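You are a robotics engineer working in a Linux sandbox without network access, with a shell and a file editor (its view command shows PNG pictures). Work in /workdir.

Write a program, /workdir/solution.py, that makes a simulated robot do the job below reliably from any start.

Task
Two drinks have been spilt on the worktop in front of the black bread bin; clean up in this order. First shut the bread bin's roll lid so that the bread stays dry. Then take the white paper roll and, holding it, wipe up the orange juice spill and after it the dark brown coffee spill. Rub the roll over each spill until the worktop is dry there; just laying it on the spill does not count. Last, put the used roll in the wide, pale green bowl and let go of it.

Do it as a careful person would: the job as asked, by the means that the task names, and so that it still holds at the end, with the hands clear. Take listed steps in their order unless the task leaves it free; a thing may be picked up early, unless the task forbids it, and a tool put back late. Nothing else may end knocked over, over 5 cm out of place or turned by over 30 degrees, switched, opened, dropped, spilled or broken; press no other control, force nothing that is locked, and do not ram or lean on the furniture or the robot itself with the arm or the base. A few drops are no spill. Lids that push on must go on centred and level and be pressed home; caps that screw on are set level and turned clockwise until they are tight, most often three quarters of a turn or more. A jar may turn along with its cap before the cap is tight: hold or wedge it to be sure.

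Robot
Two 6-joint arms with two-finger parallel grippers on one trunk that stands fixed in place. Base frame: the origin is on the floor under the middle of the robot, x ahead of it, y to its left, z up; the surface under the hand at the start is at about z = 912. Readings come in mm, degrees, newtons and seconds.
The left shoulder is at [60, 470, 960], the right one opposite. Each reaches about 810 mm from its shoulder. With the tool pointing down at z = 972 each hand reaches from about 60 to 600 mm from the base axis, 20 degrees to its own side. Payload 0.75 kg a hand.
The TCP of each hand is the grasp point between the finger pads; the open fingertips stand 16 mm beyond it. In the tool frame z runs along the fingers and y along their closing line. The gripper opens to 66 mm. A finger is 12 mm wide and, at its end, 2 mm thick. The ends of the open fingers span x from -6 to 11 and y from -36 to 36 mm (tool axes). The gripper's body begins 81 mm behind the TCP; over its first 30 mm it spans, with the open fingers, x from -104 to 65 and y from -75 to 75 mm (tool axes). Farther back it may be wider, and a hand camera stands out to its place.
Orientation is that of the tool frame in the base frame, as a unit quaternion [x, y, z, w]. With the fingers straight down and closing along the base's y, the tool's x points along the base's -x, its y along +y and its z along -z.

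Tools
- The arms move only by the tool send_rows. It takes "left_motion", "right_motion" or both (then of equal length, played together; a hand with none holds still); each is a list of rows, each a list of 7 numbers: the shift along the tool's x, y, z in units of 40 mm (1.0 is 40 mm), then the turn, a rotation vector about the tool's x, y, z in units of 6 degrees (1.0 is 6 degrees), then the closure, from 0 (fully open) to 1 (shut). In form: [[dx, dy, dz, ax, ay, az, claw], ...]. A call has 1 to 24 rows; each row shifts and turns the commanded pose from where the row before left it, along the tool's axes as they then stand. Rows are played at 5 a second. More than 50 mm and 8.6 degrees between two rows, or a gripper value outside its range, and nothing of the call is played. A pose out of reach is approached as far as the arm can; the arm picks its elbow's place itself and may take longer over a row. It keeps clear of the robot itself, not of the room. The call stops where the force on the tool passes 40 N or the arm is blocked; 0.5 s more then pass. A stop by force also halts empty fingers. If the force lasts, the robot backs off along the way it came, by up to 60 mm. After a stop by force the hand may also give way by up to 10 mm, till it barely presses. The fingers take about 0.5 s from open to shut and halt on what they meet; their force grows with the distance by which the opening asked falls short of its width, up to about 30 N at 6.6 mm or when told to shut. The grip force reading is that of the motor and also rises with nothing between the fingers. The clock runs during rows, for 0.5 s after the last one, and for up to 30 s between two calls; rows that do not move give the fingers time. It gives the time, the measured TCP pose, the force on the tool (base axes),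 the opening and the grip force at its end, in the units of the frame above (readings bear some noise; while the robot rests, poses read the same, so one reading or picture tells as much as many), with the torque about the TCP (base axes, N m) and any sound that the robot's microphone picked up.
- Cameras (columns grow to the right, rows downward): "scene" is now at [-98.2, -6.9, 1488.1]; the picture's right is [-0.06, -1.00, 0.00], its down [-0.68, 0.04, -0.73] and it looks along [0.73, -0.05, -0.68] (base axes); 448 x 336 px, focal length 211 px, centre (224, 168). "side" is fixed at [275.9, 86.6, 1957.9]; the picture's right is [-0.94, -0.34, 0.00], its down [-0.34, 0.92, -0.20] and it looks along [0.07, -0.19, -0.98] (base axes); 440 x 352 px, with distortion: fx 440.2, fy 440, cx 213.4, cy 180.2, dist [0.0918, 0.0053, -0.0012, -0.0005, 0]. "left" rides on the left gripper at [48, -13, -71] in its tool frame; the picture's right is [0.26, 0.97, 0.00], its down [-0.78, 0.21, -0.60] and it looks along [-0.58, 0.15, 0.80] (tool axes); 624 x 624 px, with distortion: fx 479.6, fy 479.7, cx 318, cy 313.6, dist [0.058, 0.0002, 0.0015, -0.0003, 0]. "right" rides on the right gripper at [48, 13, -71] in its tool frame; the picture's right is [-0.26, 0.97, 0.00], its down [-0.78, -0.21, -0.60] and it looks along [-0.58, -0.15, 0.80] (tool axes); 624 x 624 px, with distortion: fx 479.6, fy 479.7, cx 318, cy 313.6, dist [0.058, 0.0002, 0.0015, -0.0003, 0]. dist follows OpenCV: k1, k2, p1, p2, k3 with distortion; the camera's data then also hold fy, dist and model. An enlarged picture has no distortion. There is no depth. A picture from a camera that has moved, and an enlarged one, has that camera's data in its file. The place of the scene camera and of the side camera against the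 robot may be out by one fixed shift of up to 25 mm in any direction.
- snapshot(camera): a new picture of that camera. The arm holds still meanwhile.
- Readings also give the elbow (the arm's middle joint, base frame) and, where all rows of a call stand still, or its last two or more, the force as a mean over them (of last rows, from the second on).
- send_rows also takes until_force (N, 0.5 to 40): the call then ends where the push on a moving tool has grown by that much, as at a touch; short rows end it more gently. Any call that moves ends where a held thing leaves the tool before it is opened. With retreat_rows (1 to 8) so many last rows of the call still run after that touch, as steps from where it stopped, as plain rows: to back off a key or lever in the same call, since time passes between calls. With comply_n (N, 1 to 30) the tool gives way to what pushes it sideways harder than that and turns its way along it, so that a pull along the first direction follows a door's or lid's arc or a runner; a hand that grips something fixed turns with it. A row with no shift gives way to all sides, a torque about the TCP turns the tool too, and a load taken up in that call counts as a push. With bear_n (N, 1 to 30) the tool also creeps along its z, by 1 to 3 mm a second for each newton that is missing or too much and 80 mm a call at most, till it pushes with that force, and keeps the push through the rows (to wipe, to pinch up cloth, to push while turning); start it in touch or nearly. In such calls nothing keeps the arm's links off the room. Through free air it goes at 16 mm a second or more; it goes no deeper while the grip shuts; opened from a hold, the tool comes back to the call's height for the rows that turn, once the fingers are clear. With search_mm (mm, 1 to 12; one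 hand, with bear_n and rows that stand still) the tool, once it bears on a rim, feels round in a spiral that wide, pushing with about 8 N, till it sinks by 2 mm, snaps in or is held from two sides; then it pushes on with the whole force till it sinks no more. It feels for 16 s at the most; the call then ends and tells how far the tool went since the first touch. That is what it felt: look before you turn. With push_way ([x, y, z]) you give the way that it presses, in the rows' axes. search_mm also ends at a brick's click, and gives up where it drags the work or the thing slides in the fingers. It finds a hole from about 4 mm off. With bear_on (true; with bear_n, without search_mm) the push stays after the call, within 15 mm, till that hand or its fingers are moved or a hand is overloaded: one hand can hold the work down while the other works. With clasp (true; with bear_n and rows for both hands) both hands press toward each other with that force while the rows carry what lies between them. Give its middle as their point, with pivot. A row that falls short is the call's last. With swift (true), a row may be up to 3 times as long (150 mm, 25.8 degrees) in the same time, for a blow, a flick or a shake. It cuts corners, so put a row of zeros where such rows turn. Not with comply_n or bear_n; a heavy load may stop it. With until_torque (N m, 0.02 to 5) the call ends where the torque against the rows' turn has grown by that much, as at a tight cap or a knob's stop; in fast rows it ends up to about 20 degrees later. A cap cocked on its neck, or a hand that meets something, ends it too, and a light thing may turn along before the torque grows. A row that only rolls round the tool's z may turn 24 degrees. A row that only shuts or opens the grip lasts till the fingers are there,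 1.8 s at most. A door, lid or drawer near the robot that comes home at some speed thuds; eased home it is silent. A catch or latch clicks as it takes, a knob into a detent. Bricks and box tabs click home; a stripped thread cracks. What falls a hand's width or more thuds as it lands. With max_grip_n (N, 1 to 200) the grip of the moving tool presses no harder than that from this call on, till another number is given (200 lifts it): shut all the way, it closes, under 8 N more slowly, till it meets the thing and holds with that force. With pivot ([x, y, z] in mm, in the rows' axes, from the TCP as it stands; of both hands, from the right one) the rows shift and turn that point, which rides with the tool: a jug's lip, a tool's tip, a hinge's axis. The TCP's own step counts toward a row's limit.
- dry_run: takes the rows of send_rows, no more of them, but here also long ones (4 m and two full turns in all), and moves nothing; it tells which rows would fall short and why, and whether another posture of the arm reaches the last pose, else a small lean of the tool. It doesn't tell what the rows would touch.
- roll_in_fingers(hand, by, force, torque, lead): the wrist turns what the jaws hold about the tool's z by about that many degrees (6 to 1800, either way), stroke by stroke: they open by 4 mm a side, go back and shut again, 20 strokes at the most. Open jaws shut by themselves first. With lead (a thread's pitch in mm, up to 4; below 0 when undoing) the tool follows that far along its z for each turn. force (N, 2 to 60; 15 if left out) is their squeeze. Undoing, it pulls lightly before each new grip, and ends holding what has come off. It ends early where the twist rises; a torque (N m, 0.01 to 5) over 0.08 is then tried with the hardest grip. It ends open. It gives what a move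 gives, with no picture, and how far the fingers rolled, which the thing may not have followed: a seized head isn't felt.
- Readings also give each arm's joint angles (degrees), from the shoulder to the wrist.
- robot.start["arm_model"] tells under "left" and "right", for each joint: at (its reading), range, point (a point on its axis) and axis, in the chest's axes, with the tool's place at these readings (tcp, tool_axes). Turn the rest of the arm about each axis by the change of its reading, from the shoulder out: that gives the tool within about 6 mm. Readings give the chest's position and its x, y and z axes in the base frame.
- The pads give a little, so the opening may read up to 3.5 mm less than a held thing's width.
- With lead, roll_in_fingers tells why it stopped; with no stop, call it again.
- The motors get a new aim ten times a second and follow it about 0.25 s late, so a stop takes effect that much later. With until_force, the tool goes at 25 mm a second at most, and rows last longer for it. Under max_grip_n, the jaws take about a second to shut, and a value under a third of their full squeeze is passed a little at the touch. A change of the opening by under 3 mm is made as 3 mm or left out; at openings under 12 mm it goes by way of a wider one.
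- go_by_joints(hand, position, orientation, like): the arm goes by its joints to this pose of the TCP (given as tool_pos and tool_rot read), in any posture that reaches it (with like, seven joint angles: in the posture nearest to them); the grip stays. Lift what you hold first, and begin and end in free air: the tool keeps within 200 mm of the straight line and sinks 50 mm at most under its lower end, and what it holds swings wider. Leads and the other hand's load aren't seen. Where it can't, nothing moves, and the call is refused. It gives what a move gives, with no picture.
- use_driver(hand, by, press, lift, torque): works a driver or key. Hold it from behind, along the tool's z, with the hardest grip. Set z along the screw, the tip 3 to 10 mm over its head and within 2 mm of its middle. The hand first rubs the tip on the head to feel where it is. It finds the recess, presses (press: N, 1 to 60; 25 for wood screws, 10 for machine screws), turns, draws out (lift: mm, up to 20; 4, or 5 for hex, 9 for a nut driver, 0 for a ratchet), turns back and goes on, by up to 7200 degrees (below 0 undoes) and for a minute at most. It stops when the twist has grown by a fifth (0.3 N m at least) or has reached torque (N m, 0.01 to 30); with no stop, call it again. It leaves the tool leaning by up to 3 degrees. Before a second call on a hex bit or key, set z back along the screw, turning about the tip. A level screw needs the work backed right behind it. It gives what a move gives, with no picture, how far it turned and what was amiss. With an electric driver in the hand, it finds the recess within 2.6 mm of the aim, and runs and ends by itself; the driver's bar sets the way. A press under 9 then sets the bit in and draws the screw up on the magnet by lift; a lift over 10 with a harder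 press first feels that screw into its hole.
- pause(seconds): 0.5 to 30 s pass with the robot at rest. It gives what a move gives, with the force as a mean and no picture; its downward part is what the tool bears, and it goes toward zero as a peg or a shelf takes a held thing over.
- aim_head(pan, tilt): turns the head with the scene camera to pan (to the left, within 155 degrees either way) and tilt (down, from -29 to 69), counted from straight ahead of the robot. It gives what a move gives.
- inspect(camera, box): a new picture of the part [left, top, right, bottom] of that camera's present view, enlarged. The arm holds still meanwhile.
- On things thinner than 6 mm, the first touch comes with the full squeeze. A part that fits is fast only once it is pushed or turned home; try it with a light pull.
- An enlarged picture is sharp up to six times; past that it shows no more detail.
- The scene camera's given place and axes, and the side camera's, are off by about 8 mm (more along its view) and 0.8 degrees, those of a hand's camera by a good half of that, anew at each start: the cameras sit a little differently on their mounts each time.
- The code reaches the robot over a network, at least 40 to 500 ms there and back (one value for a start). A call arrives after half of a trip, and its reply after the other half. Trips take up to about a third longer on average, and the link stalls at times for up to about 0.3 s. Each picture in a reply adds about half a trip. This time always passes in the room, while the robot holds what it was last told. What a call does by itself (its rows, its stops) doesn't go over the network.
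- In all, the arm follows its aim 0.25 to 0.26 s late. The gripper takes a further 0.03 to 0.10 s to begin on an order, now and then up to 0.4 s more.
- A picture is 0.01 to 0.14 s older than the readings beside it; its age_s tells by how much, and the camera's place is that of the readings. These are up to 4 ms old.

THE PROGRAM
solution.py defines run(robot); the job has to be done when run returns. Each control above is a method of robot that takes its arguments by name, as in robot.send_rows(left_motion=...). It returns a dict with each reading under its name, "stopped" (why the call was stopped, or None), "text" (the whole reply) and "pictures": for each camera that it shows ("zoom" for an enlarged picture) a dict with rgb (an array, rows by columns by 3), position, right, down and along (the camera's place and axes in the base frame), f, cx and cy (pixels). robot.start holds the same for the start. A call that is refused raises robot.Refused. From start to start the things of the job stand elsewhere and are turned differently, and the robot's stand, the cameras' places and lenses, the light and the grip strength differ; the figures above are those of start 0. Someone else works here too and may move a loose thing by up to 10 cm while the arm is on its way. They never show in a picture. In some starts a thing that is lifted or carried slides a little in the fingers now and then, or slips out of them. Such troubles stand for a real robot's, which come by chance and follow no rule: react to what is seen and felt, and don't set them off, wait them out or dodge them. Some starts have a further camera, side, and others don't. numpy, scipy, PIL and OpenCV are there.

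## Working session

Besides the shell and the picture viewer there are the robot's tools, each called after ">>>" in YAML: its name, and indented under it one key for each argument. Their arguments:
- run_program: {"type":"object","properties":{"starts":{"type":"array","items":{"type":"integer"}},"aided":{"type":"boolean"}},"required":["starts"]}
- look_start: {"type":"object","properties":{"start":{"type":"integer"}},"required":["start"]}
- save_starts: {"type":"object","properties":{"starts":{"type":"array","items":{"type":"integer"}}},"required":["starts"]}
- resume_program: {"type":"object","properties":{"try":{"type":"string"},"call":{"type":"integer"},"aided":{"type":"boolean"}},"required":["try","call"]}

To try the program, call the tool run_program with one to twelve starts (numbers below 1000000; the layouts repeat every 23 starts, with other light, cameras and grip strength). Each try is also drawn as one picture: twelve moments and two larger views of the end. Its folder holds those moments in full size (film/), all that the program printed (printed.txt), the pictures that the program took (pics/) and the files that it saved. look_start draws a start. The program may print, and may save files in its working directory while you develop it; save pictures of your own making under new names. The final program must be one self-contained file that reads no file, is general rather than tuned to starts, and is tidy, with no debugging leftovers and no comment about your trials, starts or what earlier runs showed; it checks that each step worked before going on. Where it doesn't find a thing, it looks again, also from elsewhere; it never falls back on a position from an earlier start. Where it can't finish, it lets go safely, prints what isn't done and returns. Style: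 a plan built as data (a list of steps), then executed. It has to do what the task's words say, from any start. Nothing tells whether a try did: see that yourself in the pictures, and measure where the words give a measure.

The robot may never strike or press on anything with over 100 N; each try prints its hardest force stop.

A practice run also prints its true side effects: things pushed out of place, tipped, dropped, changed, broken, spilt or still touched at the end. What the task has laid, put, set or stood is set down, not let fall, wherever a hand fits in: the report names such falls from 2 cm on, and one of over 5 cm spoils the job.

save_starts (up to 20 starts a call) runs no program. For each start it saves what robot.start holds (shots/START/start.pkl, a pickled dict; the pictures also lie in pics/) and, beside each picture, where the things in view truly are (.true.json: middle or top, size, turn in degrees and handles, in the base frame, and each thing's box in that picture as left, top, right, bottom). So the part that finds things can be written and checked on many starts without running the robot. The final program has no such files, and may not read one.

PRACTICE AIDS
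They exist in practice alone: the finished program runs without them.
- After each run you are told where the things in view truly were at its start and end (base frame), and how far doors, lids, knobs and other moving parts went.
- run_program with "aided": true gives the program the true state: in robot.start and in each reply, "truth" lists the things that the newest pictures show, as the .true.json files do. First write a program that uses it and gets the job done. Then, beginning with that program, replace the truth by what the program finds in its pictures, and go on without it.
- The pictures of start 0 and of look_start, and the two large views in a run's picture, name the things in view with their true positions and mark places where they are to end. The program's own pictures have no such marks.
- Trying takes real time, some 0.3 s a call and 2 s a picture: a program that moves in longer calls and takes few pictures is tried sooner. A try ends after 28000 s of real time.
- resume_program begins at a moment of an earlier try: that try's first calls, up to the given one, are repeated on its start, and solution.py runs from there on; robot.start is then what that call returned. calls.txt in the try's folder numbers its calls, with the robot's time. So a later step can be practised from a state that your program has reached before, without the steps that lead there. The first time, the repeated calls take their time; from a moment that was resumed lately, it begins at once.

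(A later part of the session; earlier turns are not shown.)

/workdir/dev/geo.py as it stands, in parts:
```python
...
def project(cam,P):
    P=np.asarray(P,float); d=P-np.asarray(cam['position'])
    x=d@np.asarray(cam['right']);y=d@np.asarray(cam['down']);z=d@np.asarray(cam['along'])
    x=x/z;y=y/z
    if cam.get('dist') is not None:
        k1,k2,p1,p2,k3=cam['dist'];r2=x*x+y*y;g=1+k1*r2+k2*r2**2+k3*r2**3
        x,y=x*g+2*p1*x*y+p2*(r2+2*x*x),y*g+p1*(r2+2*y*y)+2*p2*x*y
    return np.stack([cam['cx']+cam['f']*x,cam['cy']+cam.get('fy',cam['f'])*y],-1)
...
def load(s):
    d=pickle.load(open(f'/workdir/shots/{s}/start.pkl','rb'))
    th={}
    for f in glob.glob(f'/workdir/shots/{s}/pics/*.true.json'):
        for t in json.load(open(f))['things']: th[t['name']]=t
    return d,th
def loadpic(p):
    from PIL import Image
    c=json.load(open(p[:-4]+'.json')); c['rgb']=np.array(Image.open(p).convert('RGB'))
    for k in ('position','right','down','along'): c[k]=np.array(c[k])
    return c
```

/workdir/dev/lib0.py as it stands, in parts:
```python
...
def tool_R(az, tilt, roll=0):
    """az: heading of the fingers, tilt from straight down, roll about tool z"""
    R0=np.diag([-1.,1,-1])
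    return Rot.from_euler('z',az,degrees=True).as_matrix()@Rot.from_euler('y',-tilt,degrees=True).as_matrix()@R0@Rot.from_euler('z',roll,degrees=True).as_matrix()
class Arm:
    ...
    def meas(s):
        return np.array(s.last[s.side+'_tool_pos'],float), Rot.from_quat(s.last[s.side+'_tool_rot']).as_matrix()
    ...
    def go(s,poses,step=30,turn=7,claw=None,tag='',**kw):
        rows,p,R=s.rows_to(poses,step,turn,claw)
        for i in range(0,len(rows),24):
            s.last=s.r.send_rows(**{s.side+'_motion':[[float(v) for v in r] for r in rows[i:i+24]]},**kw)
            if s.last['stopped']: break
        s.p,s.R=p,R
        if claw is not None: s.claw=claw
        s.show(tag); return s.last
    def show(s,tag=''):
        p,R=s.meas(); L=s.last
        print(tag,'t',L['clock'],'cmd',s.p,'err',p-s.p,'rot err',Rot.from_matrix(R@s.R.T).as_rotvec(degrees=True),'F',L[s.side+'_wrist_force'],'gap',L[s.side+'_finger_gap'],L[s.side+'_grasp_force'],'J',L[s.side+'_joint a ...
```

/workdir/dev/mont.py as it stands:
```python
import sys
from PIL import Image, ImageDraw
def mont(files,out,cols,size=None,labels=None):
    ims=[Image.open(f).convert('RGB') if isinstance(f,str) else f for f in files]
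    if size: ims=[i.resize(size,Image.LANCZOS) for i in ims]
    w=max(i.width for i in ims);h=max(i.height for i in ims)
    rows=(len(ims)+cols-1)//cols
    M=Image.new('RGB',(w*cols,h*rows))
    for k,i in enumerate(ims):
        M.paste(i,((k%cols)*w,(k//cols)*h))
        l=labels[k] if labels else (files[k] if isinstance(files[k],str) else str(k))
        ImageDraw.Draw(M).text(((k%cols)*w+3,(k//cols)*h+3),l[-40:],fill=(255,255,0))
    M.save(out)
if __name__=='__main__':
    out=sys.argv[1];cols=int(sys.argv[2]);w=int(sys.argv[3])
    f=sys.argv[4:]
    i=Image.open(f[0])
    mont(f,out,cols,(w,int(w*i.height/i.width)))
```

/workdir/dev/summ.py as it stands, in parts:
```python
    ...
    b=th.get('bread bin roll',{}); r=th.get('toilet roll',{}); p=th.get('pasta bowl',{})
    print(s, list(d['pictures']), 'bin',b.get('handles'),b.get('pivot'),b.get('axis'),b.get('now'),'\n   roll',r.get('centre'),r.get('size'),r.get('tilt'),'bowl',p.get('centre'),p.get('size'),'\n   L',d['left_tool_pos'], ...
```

View /workdir/dev/m1.png

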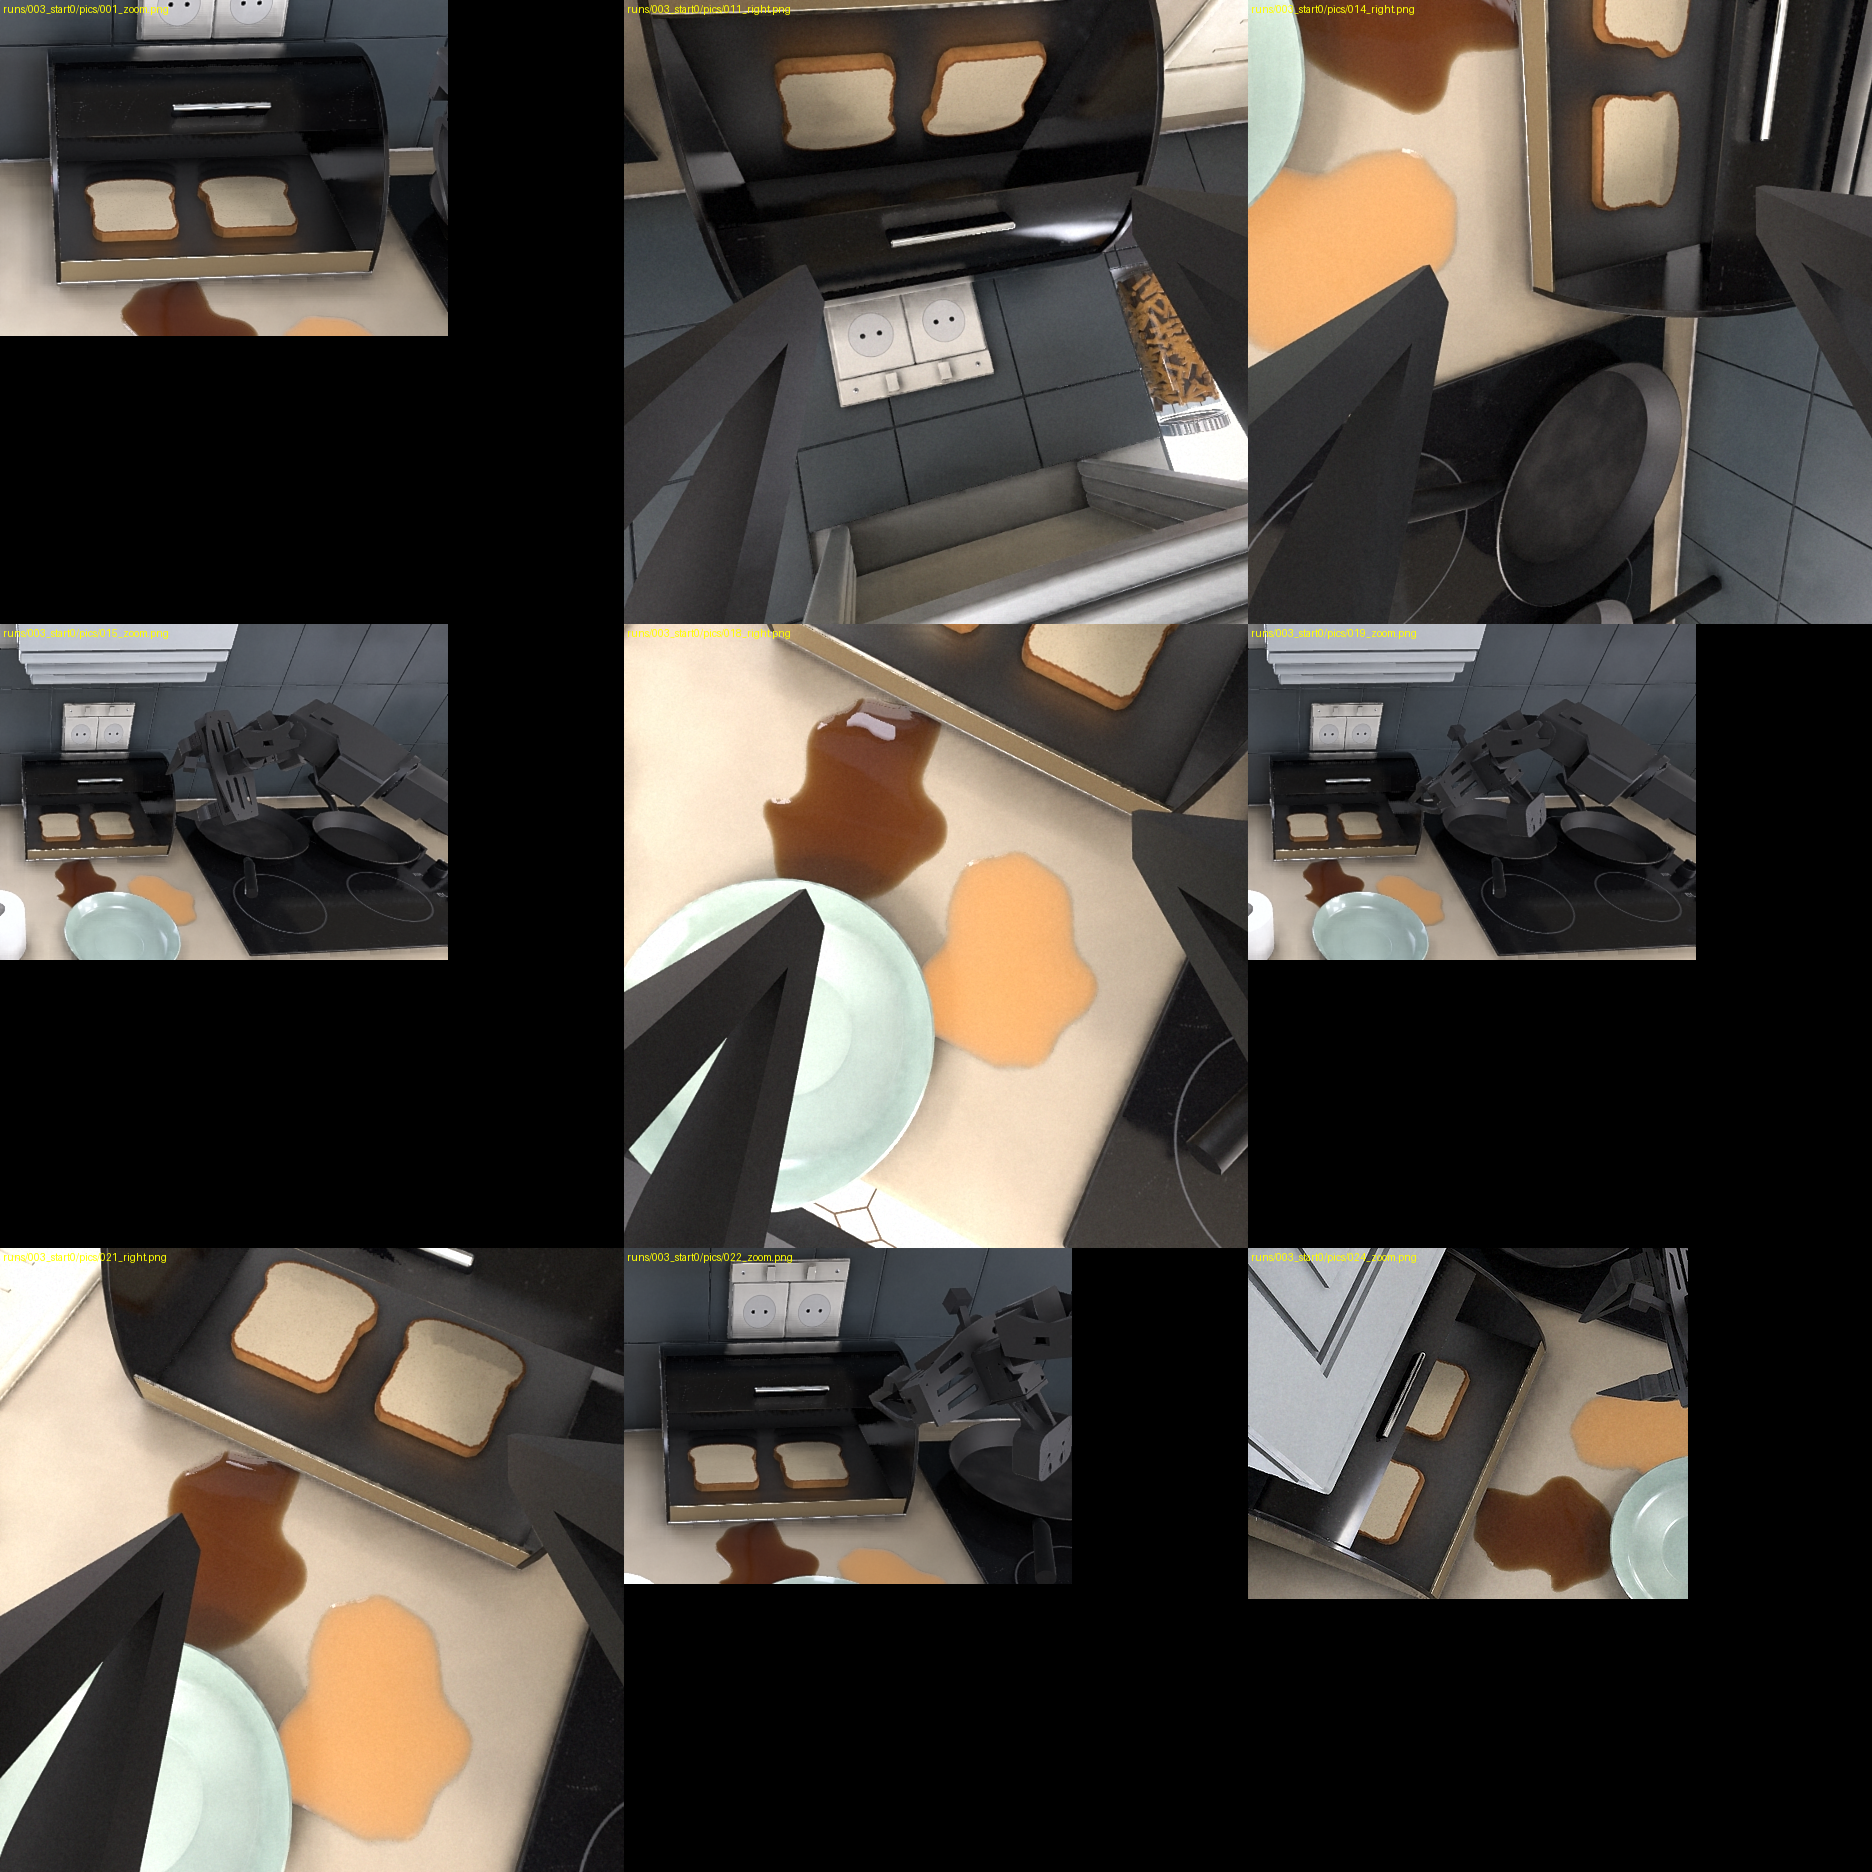

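```bash
cd /workdir; cat > dev/t2.py <<'E'
import sys; sys.path.insert(0,'dev')
from geo import *; from mont import mont; from PIL import Image
from scipy.spatial.transform import Rotation as Rot
c=loadpic('runs/003_start0/pics/018_right.png')
# camera in tool frame
d,th=load(0); p=d['pictures']['right']; R=Rot.from_quat(d['right_tool_rot']).as_matrix(); t=np.array(d['right_tool_pos'])
print(R.T@(p['position']-t),R.T@p['right'],R.T@p['down'],R.T@p['along'])
c.update(position=R.T@(p['position']-t),right=R.T@p['right'],down=R.T@p['down'],along=R.T@p['along'])
ims=[]
for y in(-33,33):
    xs=np.arange(-40,50,.2);zs=np.arange(-60,40,.2)
    Z,X=np.meshgrid(zs,xs,indexing='ij')
    uv=project(c,np.stack([X,np.full_like(X,y),Z],-1)).astype(np.float32)
    im=cv2.remap(np.clip(c['rgb'].astype(float)*2,0,255).astype(np.uint8),uv[...,0]-.5,uv[...,1]-.5,cv2.INTER_CUBIC)
    for x in range(-40,50,10): im[::3,int((x+40)*5)]=(255,0,0); cv2.putText(im,str(x),(int((x+40)*5)+2,12),0,.4,(0,0,255))
    for z in range(-60,40,10): im[int((z+60)*5),::3]=(255,0,0); cv2.putText(im,str(z),(2,int((z+60)*5)+12),0,.4,(0,0,255))
    ims.append(Image.fromarray(im))
z=Image.open('runs/003_start0/pics/011_right.png').crop((240,190,420,290)).resize((900,500),Image.LANCZOS)
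ims.append(Image.fromarray(np.clip((np.array(z)/255.)**.6*255,0,255).astype(np.uint8))[...] if 0 else Image.fromarray(((np.array(z)/255.)**.6*255).astype(np.uint8)))
M=Image.new('RGB',(1800,500)); M.paste(ims[0],(0,0));M.paste(ims[1],(450,0));M.paste(ims[2],(900,0));M.save('dev/m1.png')
for s in range(0,32,3):
    d,th=load(s); print(s,{k:(v['f'],v['rgb'].shape[:2],np.round(v['position'])) for k,v in d['pictures'].items() if k in('scene','right')})
E
python3 dev/t2.py
```

```text
[ 49.62895868  13.57104132 -71.38622625] [-2.54817607e-01  9.67017607e-01 -7.30905644e-04] [-0.77562866 -0.20487134 -0.59694597] [-0.57742122 -0.15147878  0.80227327]
0 {'scene': (211.4, (336, 448), array([ -98.,   -7., 1488.])), 'right': (479.6, (624, 624), array([ 259., -269., 1261.]))}
3 {'scene': (201.0, (336, 448), array([ -98.,  -11., 1489.])), 'right': (479.6, (624, 624), array([ 231., -207., 1260.]))}
6 {'scene': (225.4, (336, 448), array([ -96.,  -31., 1499.])), 'right': (479.6, (624, 624), array([ 250., -181., 1260.]))}
9 {'scene': (190.6, (336, 448), array([-101.,    4., 1484.])), 'right': (479.6, (624, 624), array([ 222., -219., 1261.]))}
12 {'scene': (204.3, (336, 448), array([ -97.,   10., 1490.])), 'right': (479.6, (624, 624), array([ 225., -211., 1260.]))}
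15 {'scene': (186.4, (336, 448), array([-100.,  -36., 1496.])), 'right': (479.6, (624, 624), array([ 226., -209., 1261.]))}
18 {'scene': (187.2, (336, 448), array([ -90.,  -18., 1505.])), 'right': (479.6, (624, 624), array([ 232., -203., 1260.]))}
21 {'scene': (210.7, (336, 448), array([ -98.,  -24., 1493.])), 'right': (479.6, (624, 624), array([ 256., -171., 1260.]))}
24 {'scene': (210.9, (336, 448), array([ -98.,  -35., 1497.])), 'right': (479.6, (624, 624), array([ 239., -198., 1261.]))}
27 {'scene': (222.2, (336, 448), array([ -95.,  -18., 1495.])), 'right': (479.6, (624, 624), array([ 228., -208., 1261.]))}
30 {'scene': (214.9, (336, 448), array([ -98.,  -27., 1493.])), 'right': (479.6, (624, 624), array([ 219., -222., 1261.]))}
```

View /workdir/dev/m1.png

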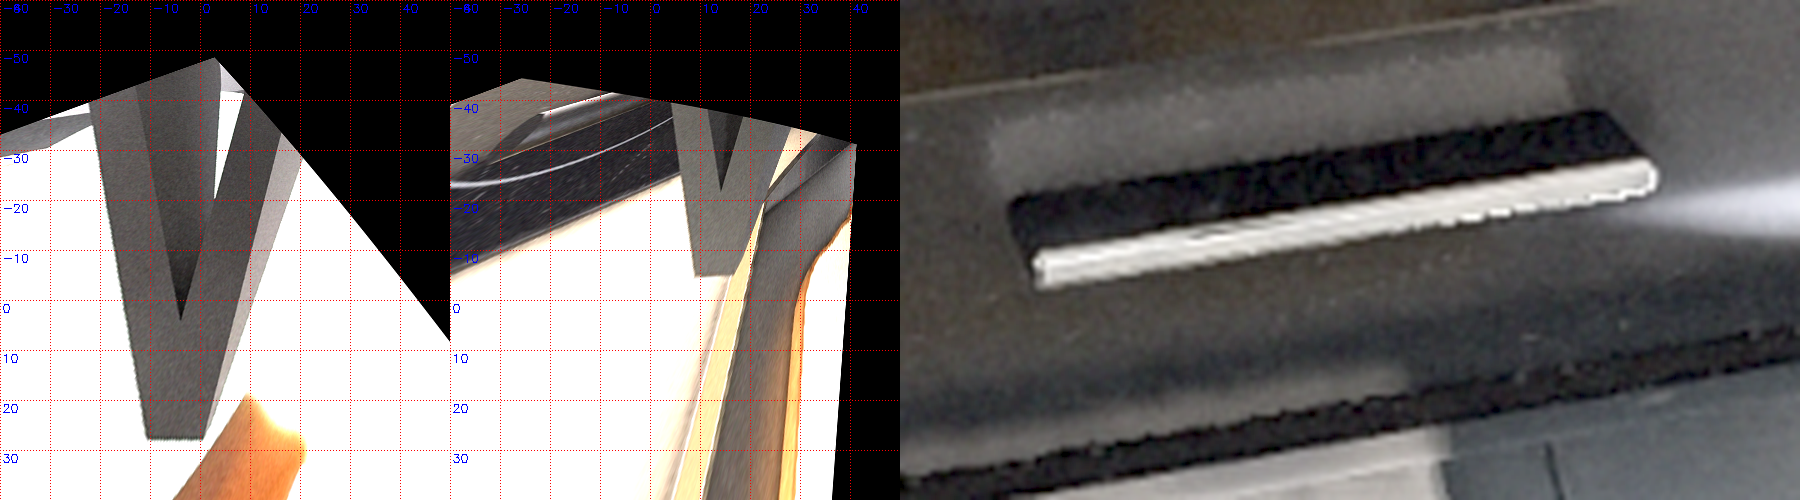

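```bash
cd /workdir; cat >> dev/lib0.py <<'E'
def truth(r,name):
    for t in r.get('truth',[]):
        if t['name']==name: return t
def extra(L):
    keys=('clock','left_','right_','chest','head')
    return [l for l in L['text'].split('\n') if not l.startswith(keys)]
def zoom_at(robot,cam,P,half,camera='scene'):
    d=np.array(P)-cam['position']; z=d@cam['along']; u=cam['cx']+cam['f']*(d@cam['right'])/z; v=cam['cy']+cam['f']*(d@cam['down'])/z
    h,w=cam['rgb'].shape[:2]; hw=half*cam['f']/z; hh=hw*h/w
    u=np.clip(u,hw,w-hw); v=np.clip(v,hh,h-hh)
    return robot.inspect(camera=camera,box=[int(u-hw),int(v-hh),int(u+hw),int(v+hh)])
E
cat > dev/e2.py <<'E'
def run(robot):
    a=Arm(robot); sc=robot.start['pictures']['scene']
    lid=truth(robot.start,'bread bin roll'); piv=np.array(lid['pivot']); h=np.array(lid['handles'][0])
    R=tool_R(18,62,0)
    def tcp(ang,rad,R=R): 
        return piv+[-rad*np.cos(np.radians(ang)),-10,rad*np.sin(np.radians(ang))]-R@[2.5,0,16]
    a.go([([400,-260,1170],tool_R(18,50,0)),(tcp(66,165)-R[:,2]*90,R)],tag='pre')
    robot.snapshot(camera='right')
    a.go([(tcp(66,175)-R[:,2]*30,R)],tag='pre2',claw=1)
    robot.snapshot(camera='right')
    a.go([(tcp(66,175),R)],tag='pre3',step=10)
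    robot.snapshot(camera='right')
    n=R.T@np.array([np.cos(np.radians(66)),0,-np.sin(np.radians(66))])
    r=a.go([(a.p,R)]*10,tag='bear',bear_n=3,push_way=[float(v) for v in n]); print(extra(r))
    robot.snapshot(camera='right'); zoom_at(robot,sc,h,150)
    p,Rm=a.meas(); tip=p+Rm@[2.5,0,16]; rad=np.hypot(*(tip-piv)[[0,2]]); print('touch radius',rad)
    r=a.go([(a.p,R)]*2,tag='still'); print(extra(r))
    a.p=a.meas()[0]
    for ang in (62,56,50,40,30,20,14,10):
        r=a.go([(tcp(ang,rad+1),R)],step=6,tag='arc%d'%ang); print(extra(r))
        s=robot.snapshot(camera='right'); print(truth(s,'bread bin roll'))
        if r['stopped']: break
    zoom_at(robot,sc,h,200)
    a.go([(a.p+[-40,0,80],R)],tag='away'); robot.snapshot(camera='right');zoom_at(robot,sc,h,200)
E
cat dev/lib0.py dev/e2.py > solution.py
cat > dev/show.py <<'E'
import sys,glob,os; sys.path.insert(0,'/workdir/dev')
from mont import mont; from PIL import Image
# usage: show.py rundir pattern cols width [first last]
d=sorted(glob.glob('/workdir/runs/'+sys.argv[1]+'*'))[-1]
fs=sorted(f for p in sys.argv[2].split(',') for f in glob.glob(d+'/pics/*'+p+'*.png'))
cols=int(sys.argv[3]);w=int(sys.argv[4])
if len(sys.argv)>5: fs=fs[int(sys.argv[5]):int(sys.argv[6])]
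ims=[]
for f in fs:
    i=Image.open(f).convert('RGB'); ims.append(i.resize((w,int(w*i.height/i.width)),Image.LANCZOS))
mont(ims,'/workdir/dev/m1.png',cols,labels=[os.path.basename(f) for f in fs])
E
```

```text
(no output)
```

>>> run_program:
  starts: [1]
  aided: true

```text
start 1: the program ran to its end; ended at 25 s after 30 calls; force stops 0; side effects: toilet roll4 was laid on the spill, not wiped over it; picture: runs/004_start1/film.png
truly, at the start (base frame, mm): bread bin roll middle [822.0, -175.0, 1076.0], turned to 48.0 degrees (shut 0.0, open 68.0); toilet roll middle [410.0, 20.0, 962.0], turned -6.0 degrees; pasta bowl4 top [390.0, -170.0, 919.0], turned 0.0 degrees; checked tea towel middle [418.0, 390.0, 982.0], its own corners [[427.0, 264.0, 931.0], [443.0, 476.0, 920.0], [399.0, 515.0, 969.0], [411.0, 284.0, 941.0]], 25% lying open; pasta bowl middle [390.0, -170.0, 935.0], turned 0.0 degrees; food tub middle [535.0, 463.0, 978.0], turned 0.0 degrees; food tub middle [535.0, 465.0, 961.0], turned 0.0 degrees; glass middle [588.0, 303.0, 978.0], turned 0.0 degrees; dish rack middle [627.0, 395.0, 976.0], turned 0.0 degrees; washing machine power button middle [299.0, -289.0, 776.0], slid to -0.0 (shut 0.0, open 2.0); washing machine program dial middle [291.0, -66.0, 776.0], turned to -0.0 degrees (shut 0.0, open 315.0); washing machine start button middle [299.0, -344.0, 776.0], slid to -0.0 (shut 0.0, open 2.0); mixing bowl middle [700.0, 467.0, 983.0], turned 0.0 degrees
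truly, at the end (base frame, mm): bread bin roll middle [720.0, -175.0, 1037.0], turned to -0.0 degrees (shut 0.0, open 68.0); toilet roll middle [410.0, 20.0, 962.0], turned -6.0 degrees; pasta bowl4 top [390.0, -170.0, 919.0], turned 0.0 degrees; bread bin middle [789.0, -175.0, 1005.0], turned -90.0 degrees; slice of bread middle [789.0, -235.0, 925.0]; slice of bread middle [789.0, -95.0, 925.0]; pasta bowl middle [390.0, -170.0, 935.0], turned 0.0 degrees; checked tea towel middle [418.0, 390.0, 982.0], its own corners [[427.0, 264.0, 931.0], [443.0, 476.0, 920.0], [399.0, 515.0, 969.0], [411.0, 284.0, 941.0]], 25% lying open; food tub middle [535.0, 463.0, 978.0], turned 0.0 degrees; food tub middle [535.0, 465.0, 961.0], turned 0.0 degrees; left wall socket switch middle [916.0, -168.0, 1174.0], turned to 7.0 degrees (shut -7.0, open 7.0); right wall socket switch middle [916.0, -228.0, 1174.0], turned to 7.0 degrees (shut -7.0, open 7.0); glass middle [588.0, 303.0, 978.0], turned 0.0 degrees; large frying pan middle [642.0, -530.0, 954.0], turned 154.0 degrees; washing machine program dial middle [291.0, -66.0, 776.0], turned to -0.0 degrees (shut 0.0, open 315.0); dish rack middle [627.0, 395.0, 976.0], turned 0.0 degrees
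truly, parts that move: bread bin roll turns from 0 (shut) to 68 (open) degrees: 48 at the start, -0 to 48 on the way, -0 at the end; washing machine power button slides from 0 (shut) to 2 (open) mm: -0 at the start, -0 to -0 on the way, -0 at the end; washing machine program dial turns from 0 (shut) to 315 (open) degrees: -0 at the start, -0 to -0 on the way, -0 at the end; washing machine start button slides from 0 (shut) to 2 (open) mm: -0 at the start, -0 to -0 on the way, -0 at the end; right wall socket switch turns from -7 (shut) to 7 (open) degrees: 7 at the start, 7 to 7 on the way, 7 at the end; left wall socket switch turns from -7 (shut) to 7 (open) degrees: 7 at the start, 7 to 7 on the way, 7 at the end; washing machine soap drawer slides from 0 (shut) to 200 (open) mm: 0 at the start, 0 to 0 on the way, 0 at the end
6, 'shut_open': [0.0, 68.0]}
arc40 t 16.9 cmd [ 682. -189. 1053.] err [  5.2  -3.3 -17.9] rot err [-0.2  0.6 -0.4] F [13.8, 6.7, 6.6] gap 0.0 25.8 J [26.0, 33.6, 0.0, 65.1, -20.4, 21.6, 23.1]  pics []
["right joints allow a turn about the tool's z of: [150.0, -200.0]"]
{'name': 'bread bin roll', 'centre': [750.0, -175.0, 1060.0], 'handles': [[666.0, -175.0, 1014.0]], 'moves': 'turns', 'axis': [0.0, 1.0, 0.0], 'pivot': [815.0, -175.0, 942.0], 'now': 15.8, 'shut_open': [0.0, 68.0]}
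arc30 t 18.7 cmd [ 666.3 -189.  1030.5] err [  3.3   1.4 -30.4] rot err [-0.6  1.8 -0.1] F [17.4, 10.9, 0.0] gap 0.0 25.1 J [27.2, 32.5, 0.0, 73.2, -29.8, 16.5, 33.4]  pics []
["right joints allow a turn about the tool's z of: [140.0, -210.0]"]
{'name': 'bread bin roll', 'centre': [731.0, -175.0, 1047.0], 'handles': [[656.0, -175.0, 988.0]], 'moves': 'turns', 'axis': [0.0, 1.0, 0.0], 'pivot': [815.0, -175.0, 942.0], 'now': 6.0, 'shut_open': [0.0, 68.0]}
arc20 t 20.5 cmd [ 654.6 -189.  1005.6] err [  4.9  -1.  -20.3] rot err [-0.2  0.8 -0.3] F [15.2, 10.2, 1.3] gap 0.0 25.8 J [27.7, 31.4, 0.0, 78.8, -44.4, 12.5, 48.6]  pics []
["right joints allow a turn about the tool's z of: [130.0, -220.0]", 'heard: thud']
{'name': 'bread bin roll', 'centre': [720.0, -175.0, 1037.0], 'handles': [[652.0, -175.0, 971.0]], 'moves': 'turns', 'axis': [0.0, 1.0, 0.0], 'pivot': [815.0, -175.0, 942.0], 'now': -0.0, 'shut_open': [0.0, 68.0]}
arc14 t 21.9 cmd [ 649.8 -189.   989.8] err [ 5.7 -0.3 -3.7] rot err [ 0.6 -0.6 -0.3] F [10.7, 8.5, 3.9] gap 0.0 25.7 J [27.9, 30.6, 0.0, 81.1, -56.5, 10.7, 61.0]  pics []
["right joints allow a turn about the tool's z of: [110.0, -240.0]"]
{'name': 'bread bin roll', 'centre': [720.0, -175.0, 1037.0], 'handles': [[652.0, -175.0, 971.0]], 'moves': 'turns', 'axis': [0.0, 1.0, 0.0], 'pivot': [815.0, -175.0, 942.0], 'now': -0.0, 'shut_open': [0.0, 68.0]}
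arc10 t 23.1 cmd [ 647.5 -189.   979.1] err [ 6.8 -0.6  7.7] rot err [ 1.  -1.6 -0.2] F [7.7, 6.4, 6.3] gap 0.0 25.4 J [28.0, 30.2, 0.0, 82.2, -65.7, 9.8, 70.3]  pics []
["right joints allow a turn about the tool's z of: [110.0, -250.0]"]
{'name': 'bread bin roll', 'centre': [720.0, -175.0, 1037.0], 'handles': [[652.0, -175.0, 971.0]], 'moves': 'turns', 'axis': [0.0, 1.0, 0.0], 'pivot': [815.0, -175.0, 942.0], 'now': -0.0, 'shut_open': [0.0, 68.0]}
away t 24.8 cmd [ 607.5 -189.  1059.1] err [  6.6  -0.3 -27.8] rot err [-0.6  1.1 -0.3] F [15.8, 9.5, -3.7] gap 0.0 26.3 J [30.4, 21.1, 0.0, 86.1, -41.5, 16.8, 46.3]  pics []
```

```bash
cd /workdir; cat runs/004_start1/printed.txt | sed -e "s/'name': 'bread bin roll', //; s/'moves.*'now'/now/" | cut -c1-260 | head -26; python3 dev/show.py 004 right,zoom 5 370 1 16
```

```text
pre t 4.0 cmd [ 660.  -213.6 1144.7] err [-2.5 -0.4  0.8] rot err [0.1 0.5 0.2] F [-18.7, -8.2, -8.8] gap 65.9 0.1 J [25.0, 24.1, 0.0, 60.0, -10.3, 35.1, 11.8]  pics []
pre2 t 5.2 cmd [ 706.3 -197.2 1125.7] err [-2.3 -1.1 -0.3] rot err [ 0.3  0.5 -0.2] F [-25.2, -11.0, -9.5] gap 0.0 26.1 J [24.5, 37.6, 0.0, 41.1, -8.8, 40.3, 10.2]  pics []
pre3 t 6.8 cmd [ 731.5 -189.  1111.6] err [-0.2  0.3 -6.3] rot err [ 0.   1.2 -0.3] F [-14.6, -6.8, -2.5] gap 0.0 25.7 J [24.2, 52.3, 0.0, 16.9, -7.1, 50.5, 8.0]  pics []
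bear t 9.6 cmd [ 731.5 -189.  1111.6] err [  9.5   0.8 -16.1] rot err [ 0.6 -0.3 -0.2] F [-10.4, -3.7, 3.5] gap 0.0 26.4 J [23.8, 54.0, 0.0, 16.5, -6.9, 47.4, 7.8]  pics []
["right joints allow a turn about the tool's z of: [160.0, -180.0]"]
touch radius 156.53111764962236
still t 11.0 cmd [ 731.5 -189.  1111.6] err [  9.8   0.8 -16.2] rot err [ 0.6 -0.5 -0.1] F [-10.1, -3.2, 5.1] gap 0.0 25.7 J [23.8, 54.1, 0.0, 16.5, -6.8, 47.2, 7.8]  pics []
["right joints allow a turn about the tool's z of: [160.0, -180.0]"]
arc62 t 12.2 cmd [ 728.7 -189.  1090.8] err [-0.8  1.1  9.2] rot err [ 1.  -1.6  0.3] F [9.6, 6.1, 15.5] gap 0.0 25.4 J [24.3, 44.2, 0.0, 35.4, -8.6, 37.1, 9.9]  pics []
["right joints allow a turn about the tool's z of: [160.0, -180.0]"]
{'centre': [799.0, -175.0, 1076.0], 'handles': [[704.0, -175.0, 1065.0]], now: 37.8, 'shut_open': [0.0, 68.0]}
arc56 t 13.6 cmd [ 714.6 -189.  1082.3] err [  4.3  -1.4 -12.1] rot err [ 0.2  0.1 -0.1] F [20.3, 8.1, 11.9] gap 0.0 25.6 J [24.6, 40.7, 0.0, 46.5, -11.1, 31.6, 12.8]  pics []
["right joints allow a turn about the tool's z of: [160.0, -190.0]"]
{'centre': [790.0, -175.0, 1074.0], 'handles': [[696.0, -175.0, 1057.0]], now: 34.1, 'shut_open': [0.0, 68.0]}
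arc50 t 15.0 cmd [ 701.4 -189.  1072.4] err [  5.   -2.2 -13.2] rot err [ 0.   0.3 -0.2] F [17.0, 7.7, 8.7] gap 0.0 25.5 J [25.2, 37.3, 0.0, 54.4, -14.2, 27.5, 16.2]  pics []
["right joints allow a turn about the tool's z of: [160.0, -190.0]"]
{'centre': [775.0, -175.0, 1070.0], 'handles': [[684.0, -175.0, 1043.0]], now: 27.6, 'shut_open': [0.0, 68.0]}
arc40 t 16.9 cmd [ 682. -189. 1053.] err [  5.2  -3.3 -17.9] rot err [-0.2  0.6 -0.4] F [13.8, 6.7, 6.6] gap 0.0 25.8 J [26.0, 33.6, 0.0, 65.1, -20.4, 21.6, 23.1]  pics []
["right joints allow a turn about the tool's z of: [150.0, -200.0]"]
{'centre': [750.0, -175.0, 1060.0], 'handles': [[666.0, -175.0, 1014.0]], now: 15.8, 'shut_open': [0.0, 68.0]}
arc30 t 18.7 cmd [ 666.3 -189.  1030.5] err [  3.3   1.4 -30.4] rot err [-0.6  1.8 -0.1] F [17.4, 10.9, 0.0] gap 0.0 25.1 J [27.2, 32.5, 0.0, 73.2, -29.8, 16.5, 33.4]  pics []
["right joints allow a turn about the tool's z of: [140.0, -210.0]"]
{'centre': [731.0, -175.0, 1047.0], 'handles': [[656.0, -175.0, 988.0]], now: 6.0, 'shut_open': [0.0, 68.0]}
arc20 t 20.5 cmd [ 654.6 -189.  1005.6] err [  4.9  -1.  -20.3] rot err [-0.2  0.8 -0.3] F [15.2, 10.2, 1.3] gap 0.0 25.8 J [27.7, 31.4, 0.0, 78.8, -44.4, 12.5, 48.6]  pics []
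["right joints allow a turn about the tool's z of: [130.0, -220.0]", 'heard: thud']
{'centre': [720.0, -175.0, 1037.0], 'handles': [[652.0, -175.0, 971.0]], now: -0.0, 'shut_open': [0.0, 68.0]}
```

View /workdir/dev/m1.png

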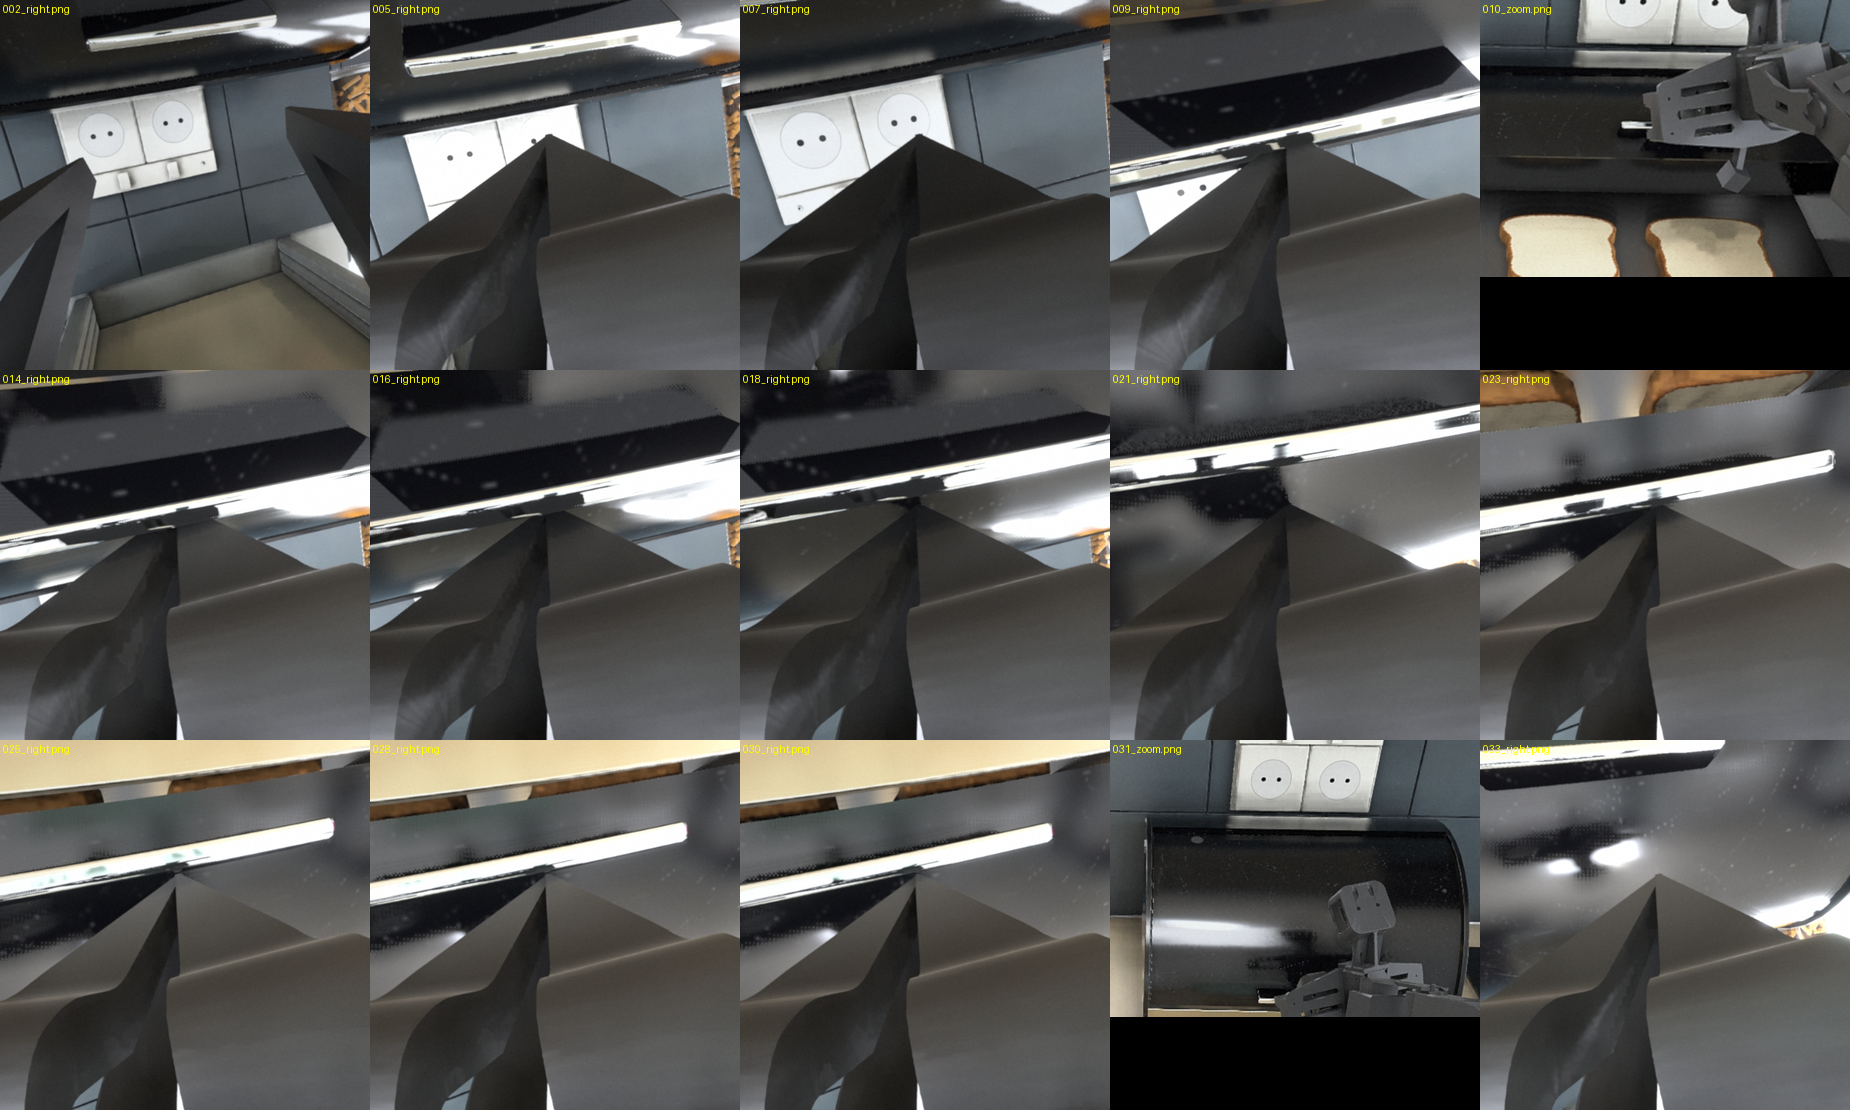

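```bash
cd /workdir; cat > dev/e3.py <<'E'
def run(robot):
    a=Arm(robot); rng=np.random.default_rng(1); log=[]
    def rec():
        log.append(dict({k:v for k,v in a.last.items() if k not in('pictures','truth')},cp=a.p.copy(),cR=a.R.copy()))
    a.go([(a.p,None)]*3); rec()
    for i in range(24):
        p=np.array([rng.uniform(400,560),rng.uniform(-330,-80),rng.uniform(1090,1150)])
        az=np.degrees(np.arctan2(p[1]+470,p[0]-60))
        a.go([(p,tool_R(az+rng.uniform(-15,15),rng.uniform(38,48),rng.uniform(-10,10)))]); rec()
        if i%2==0: a.go([(a.p,None)]*5); rec()
        d=rng.normal(size=3); d/=np.linalg.norm(d)
        for k in range(2):
            a.go([(a.p+d*8,None)],step=4); rec()
    pickle.dump((robot.start['arm_model'],log),open('ident.pkl','wb'))
E
cat dev/lib0.py dev/e3.py > solution.py
```

```text
(no output)
```

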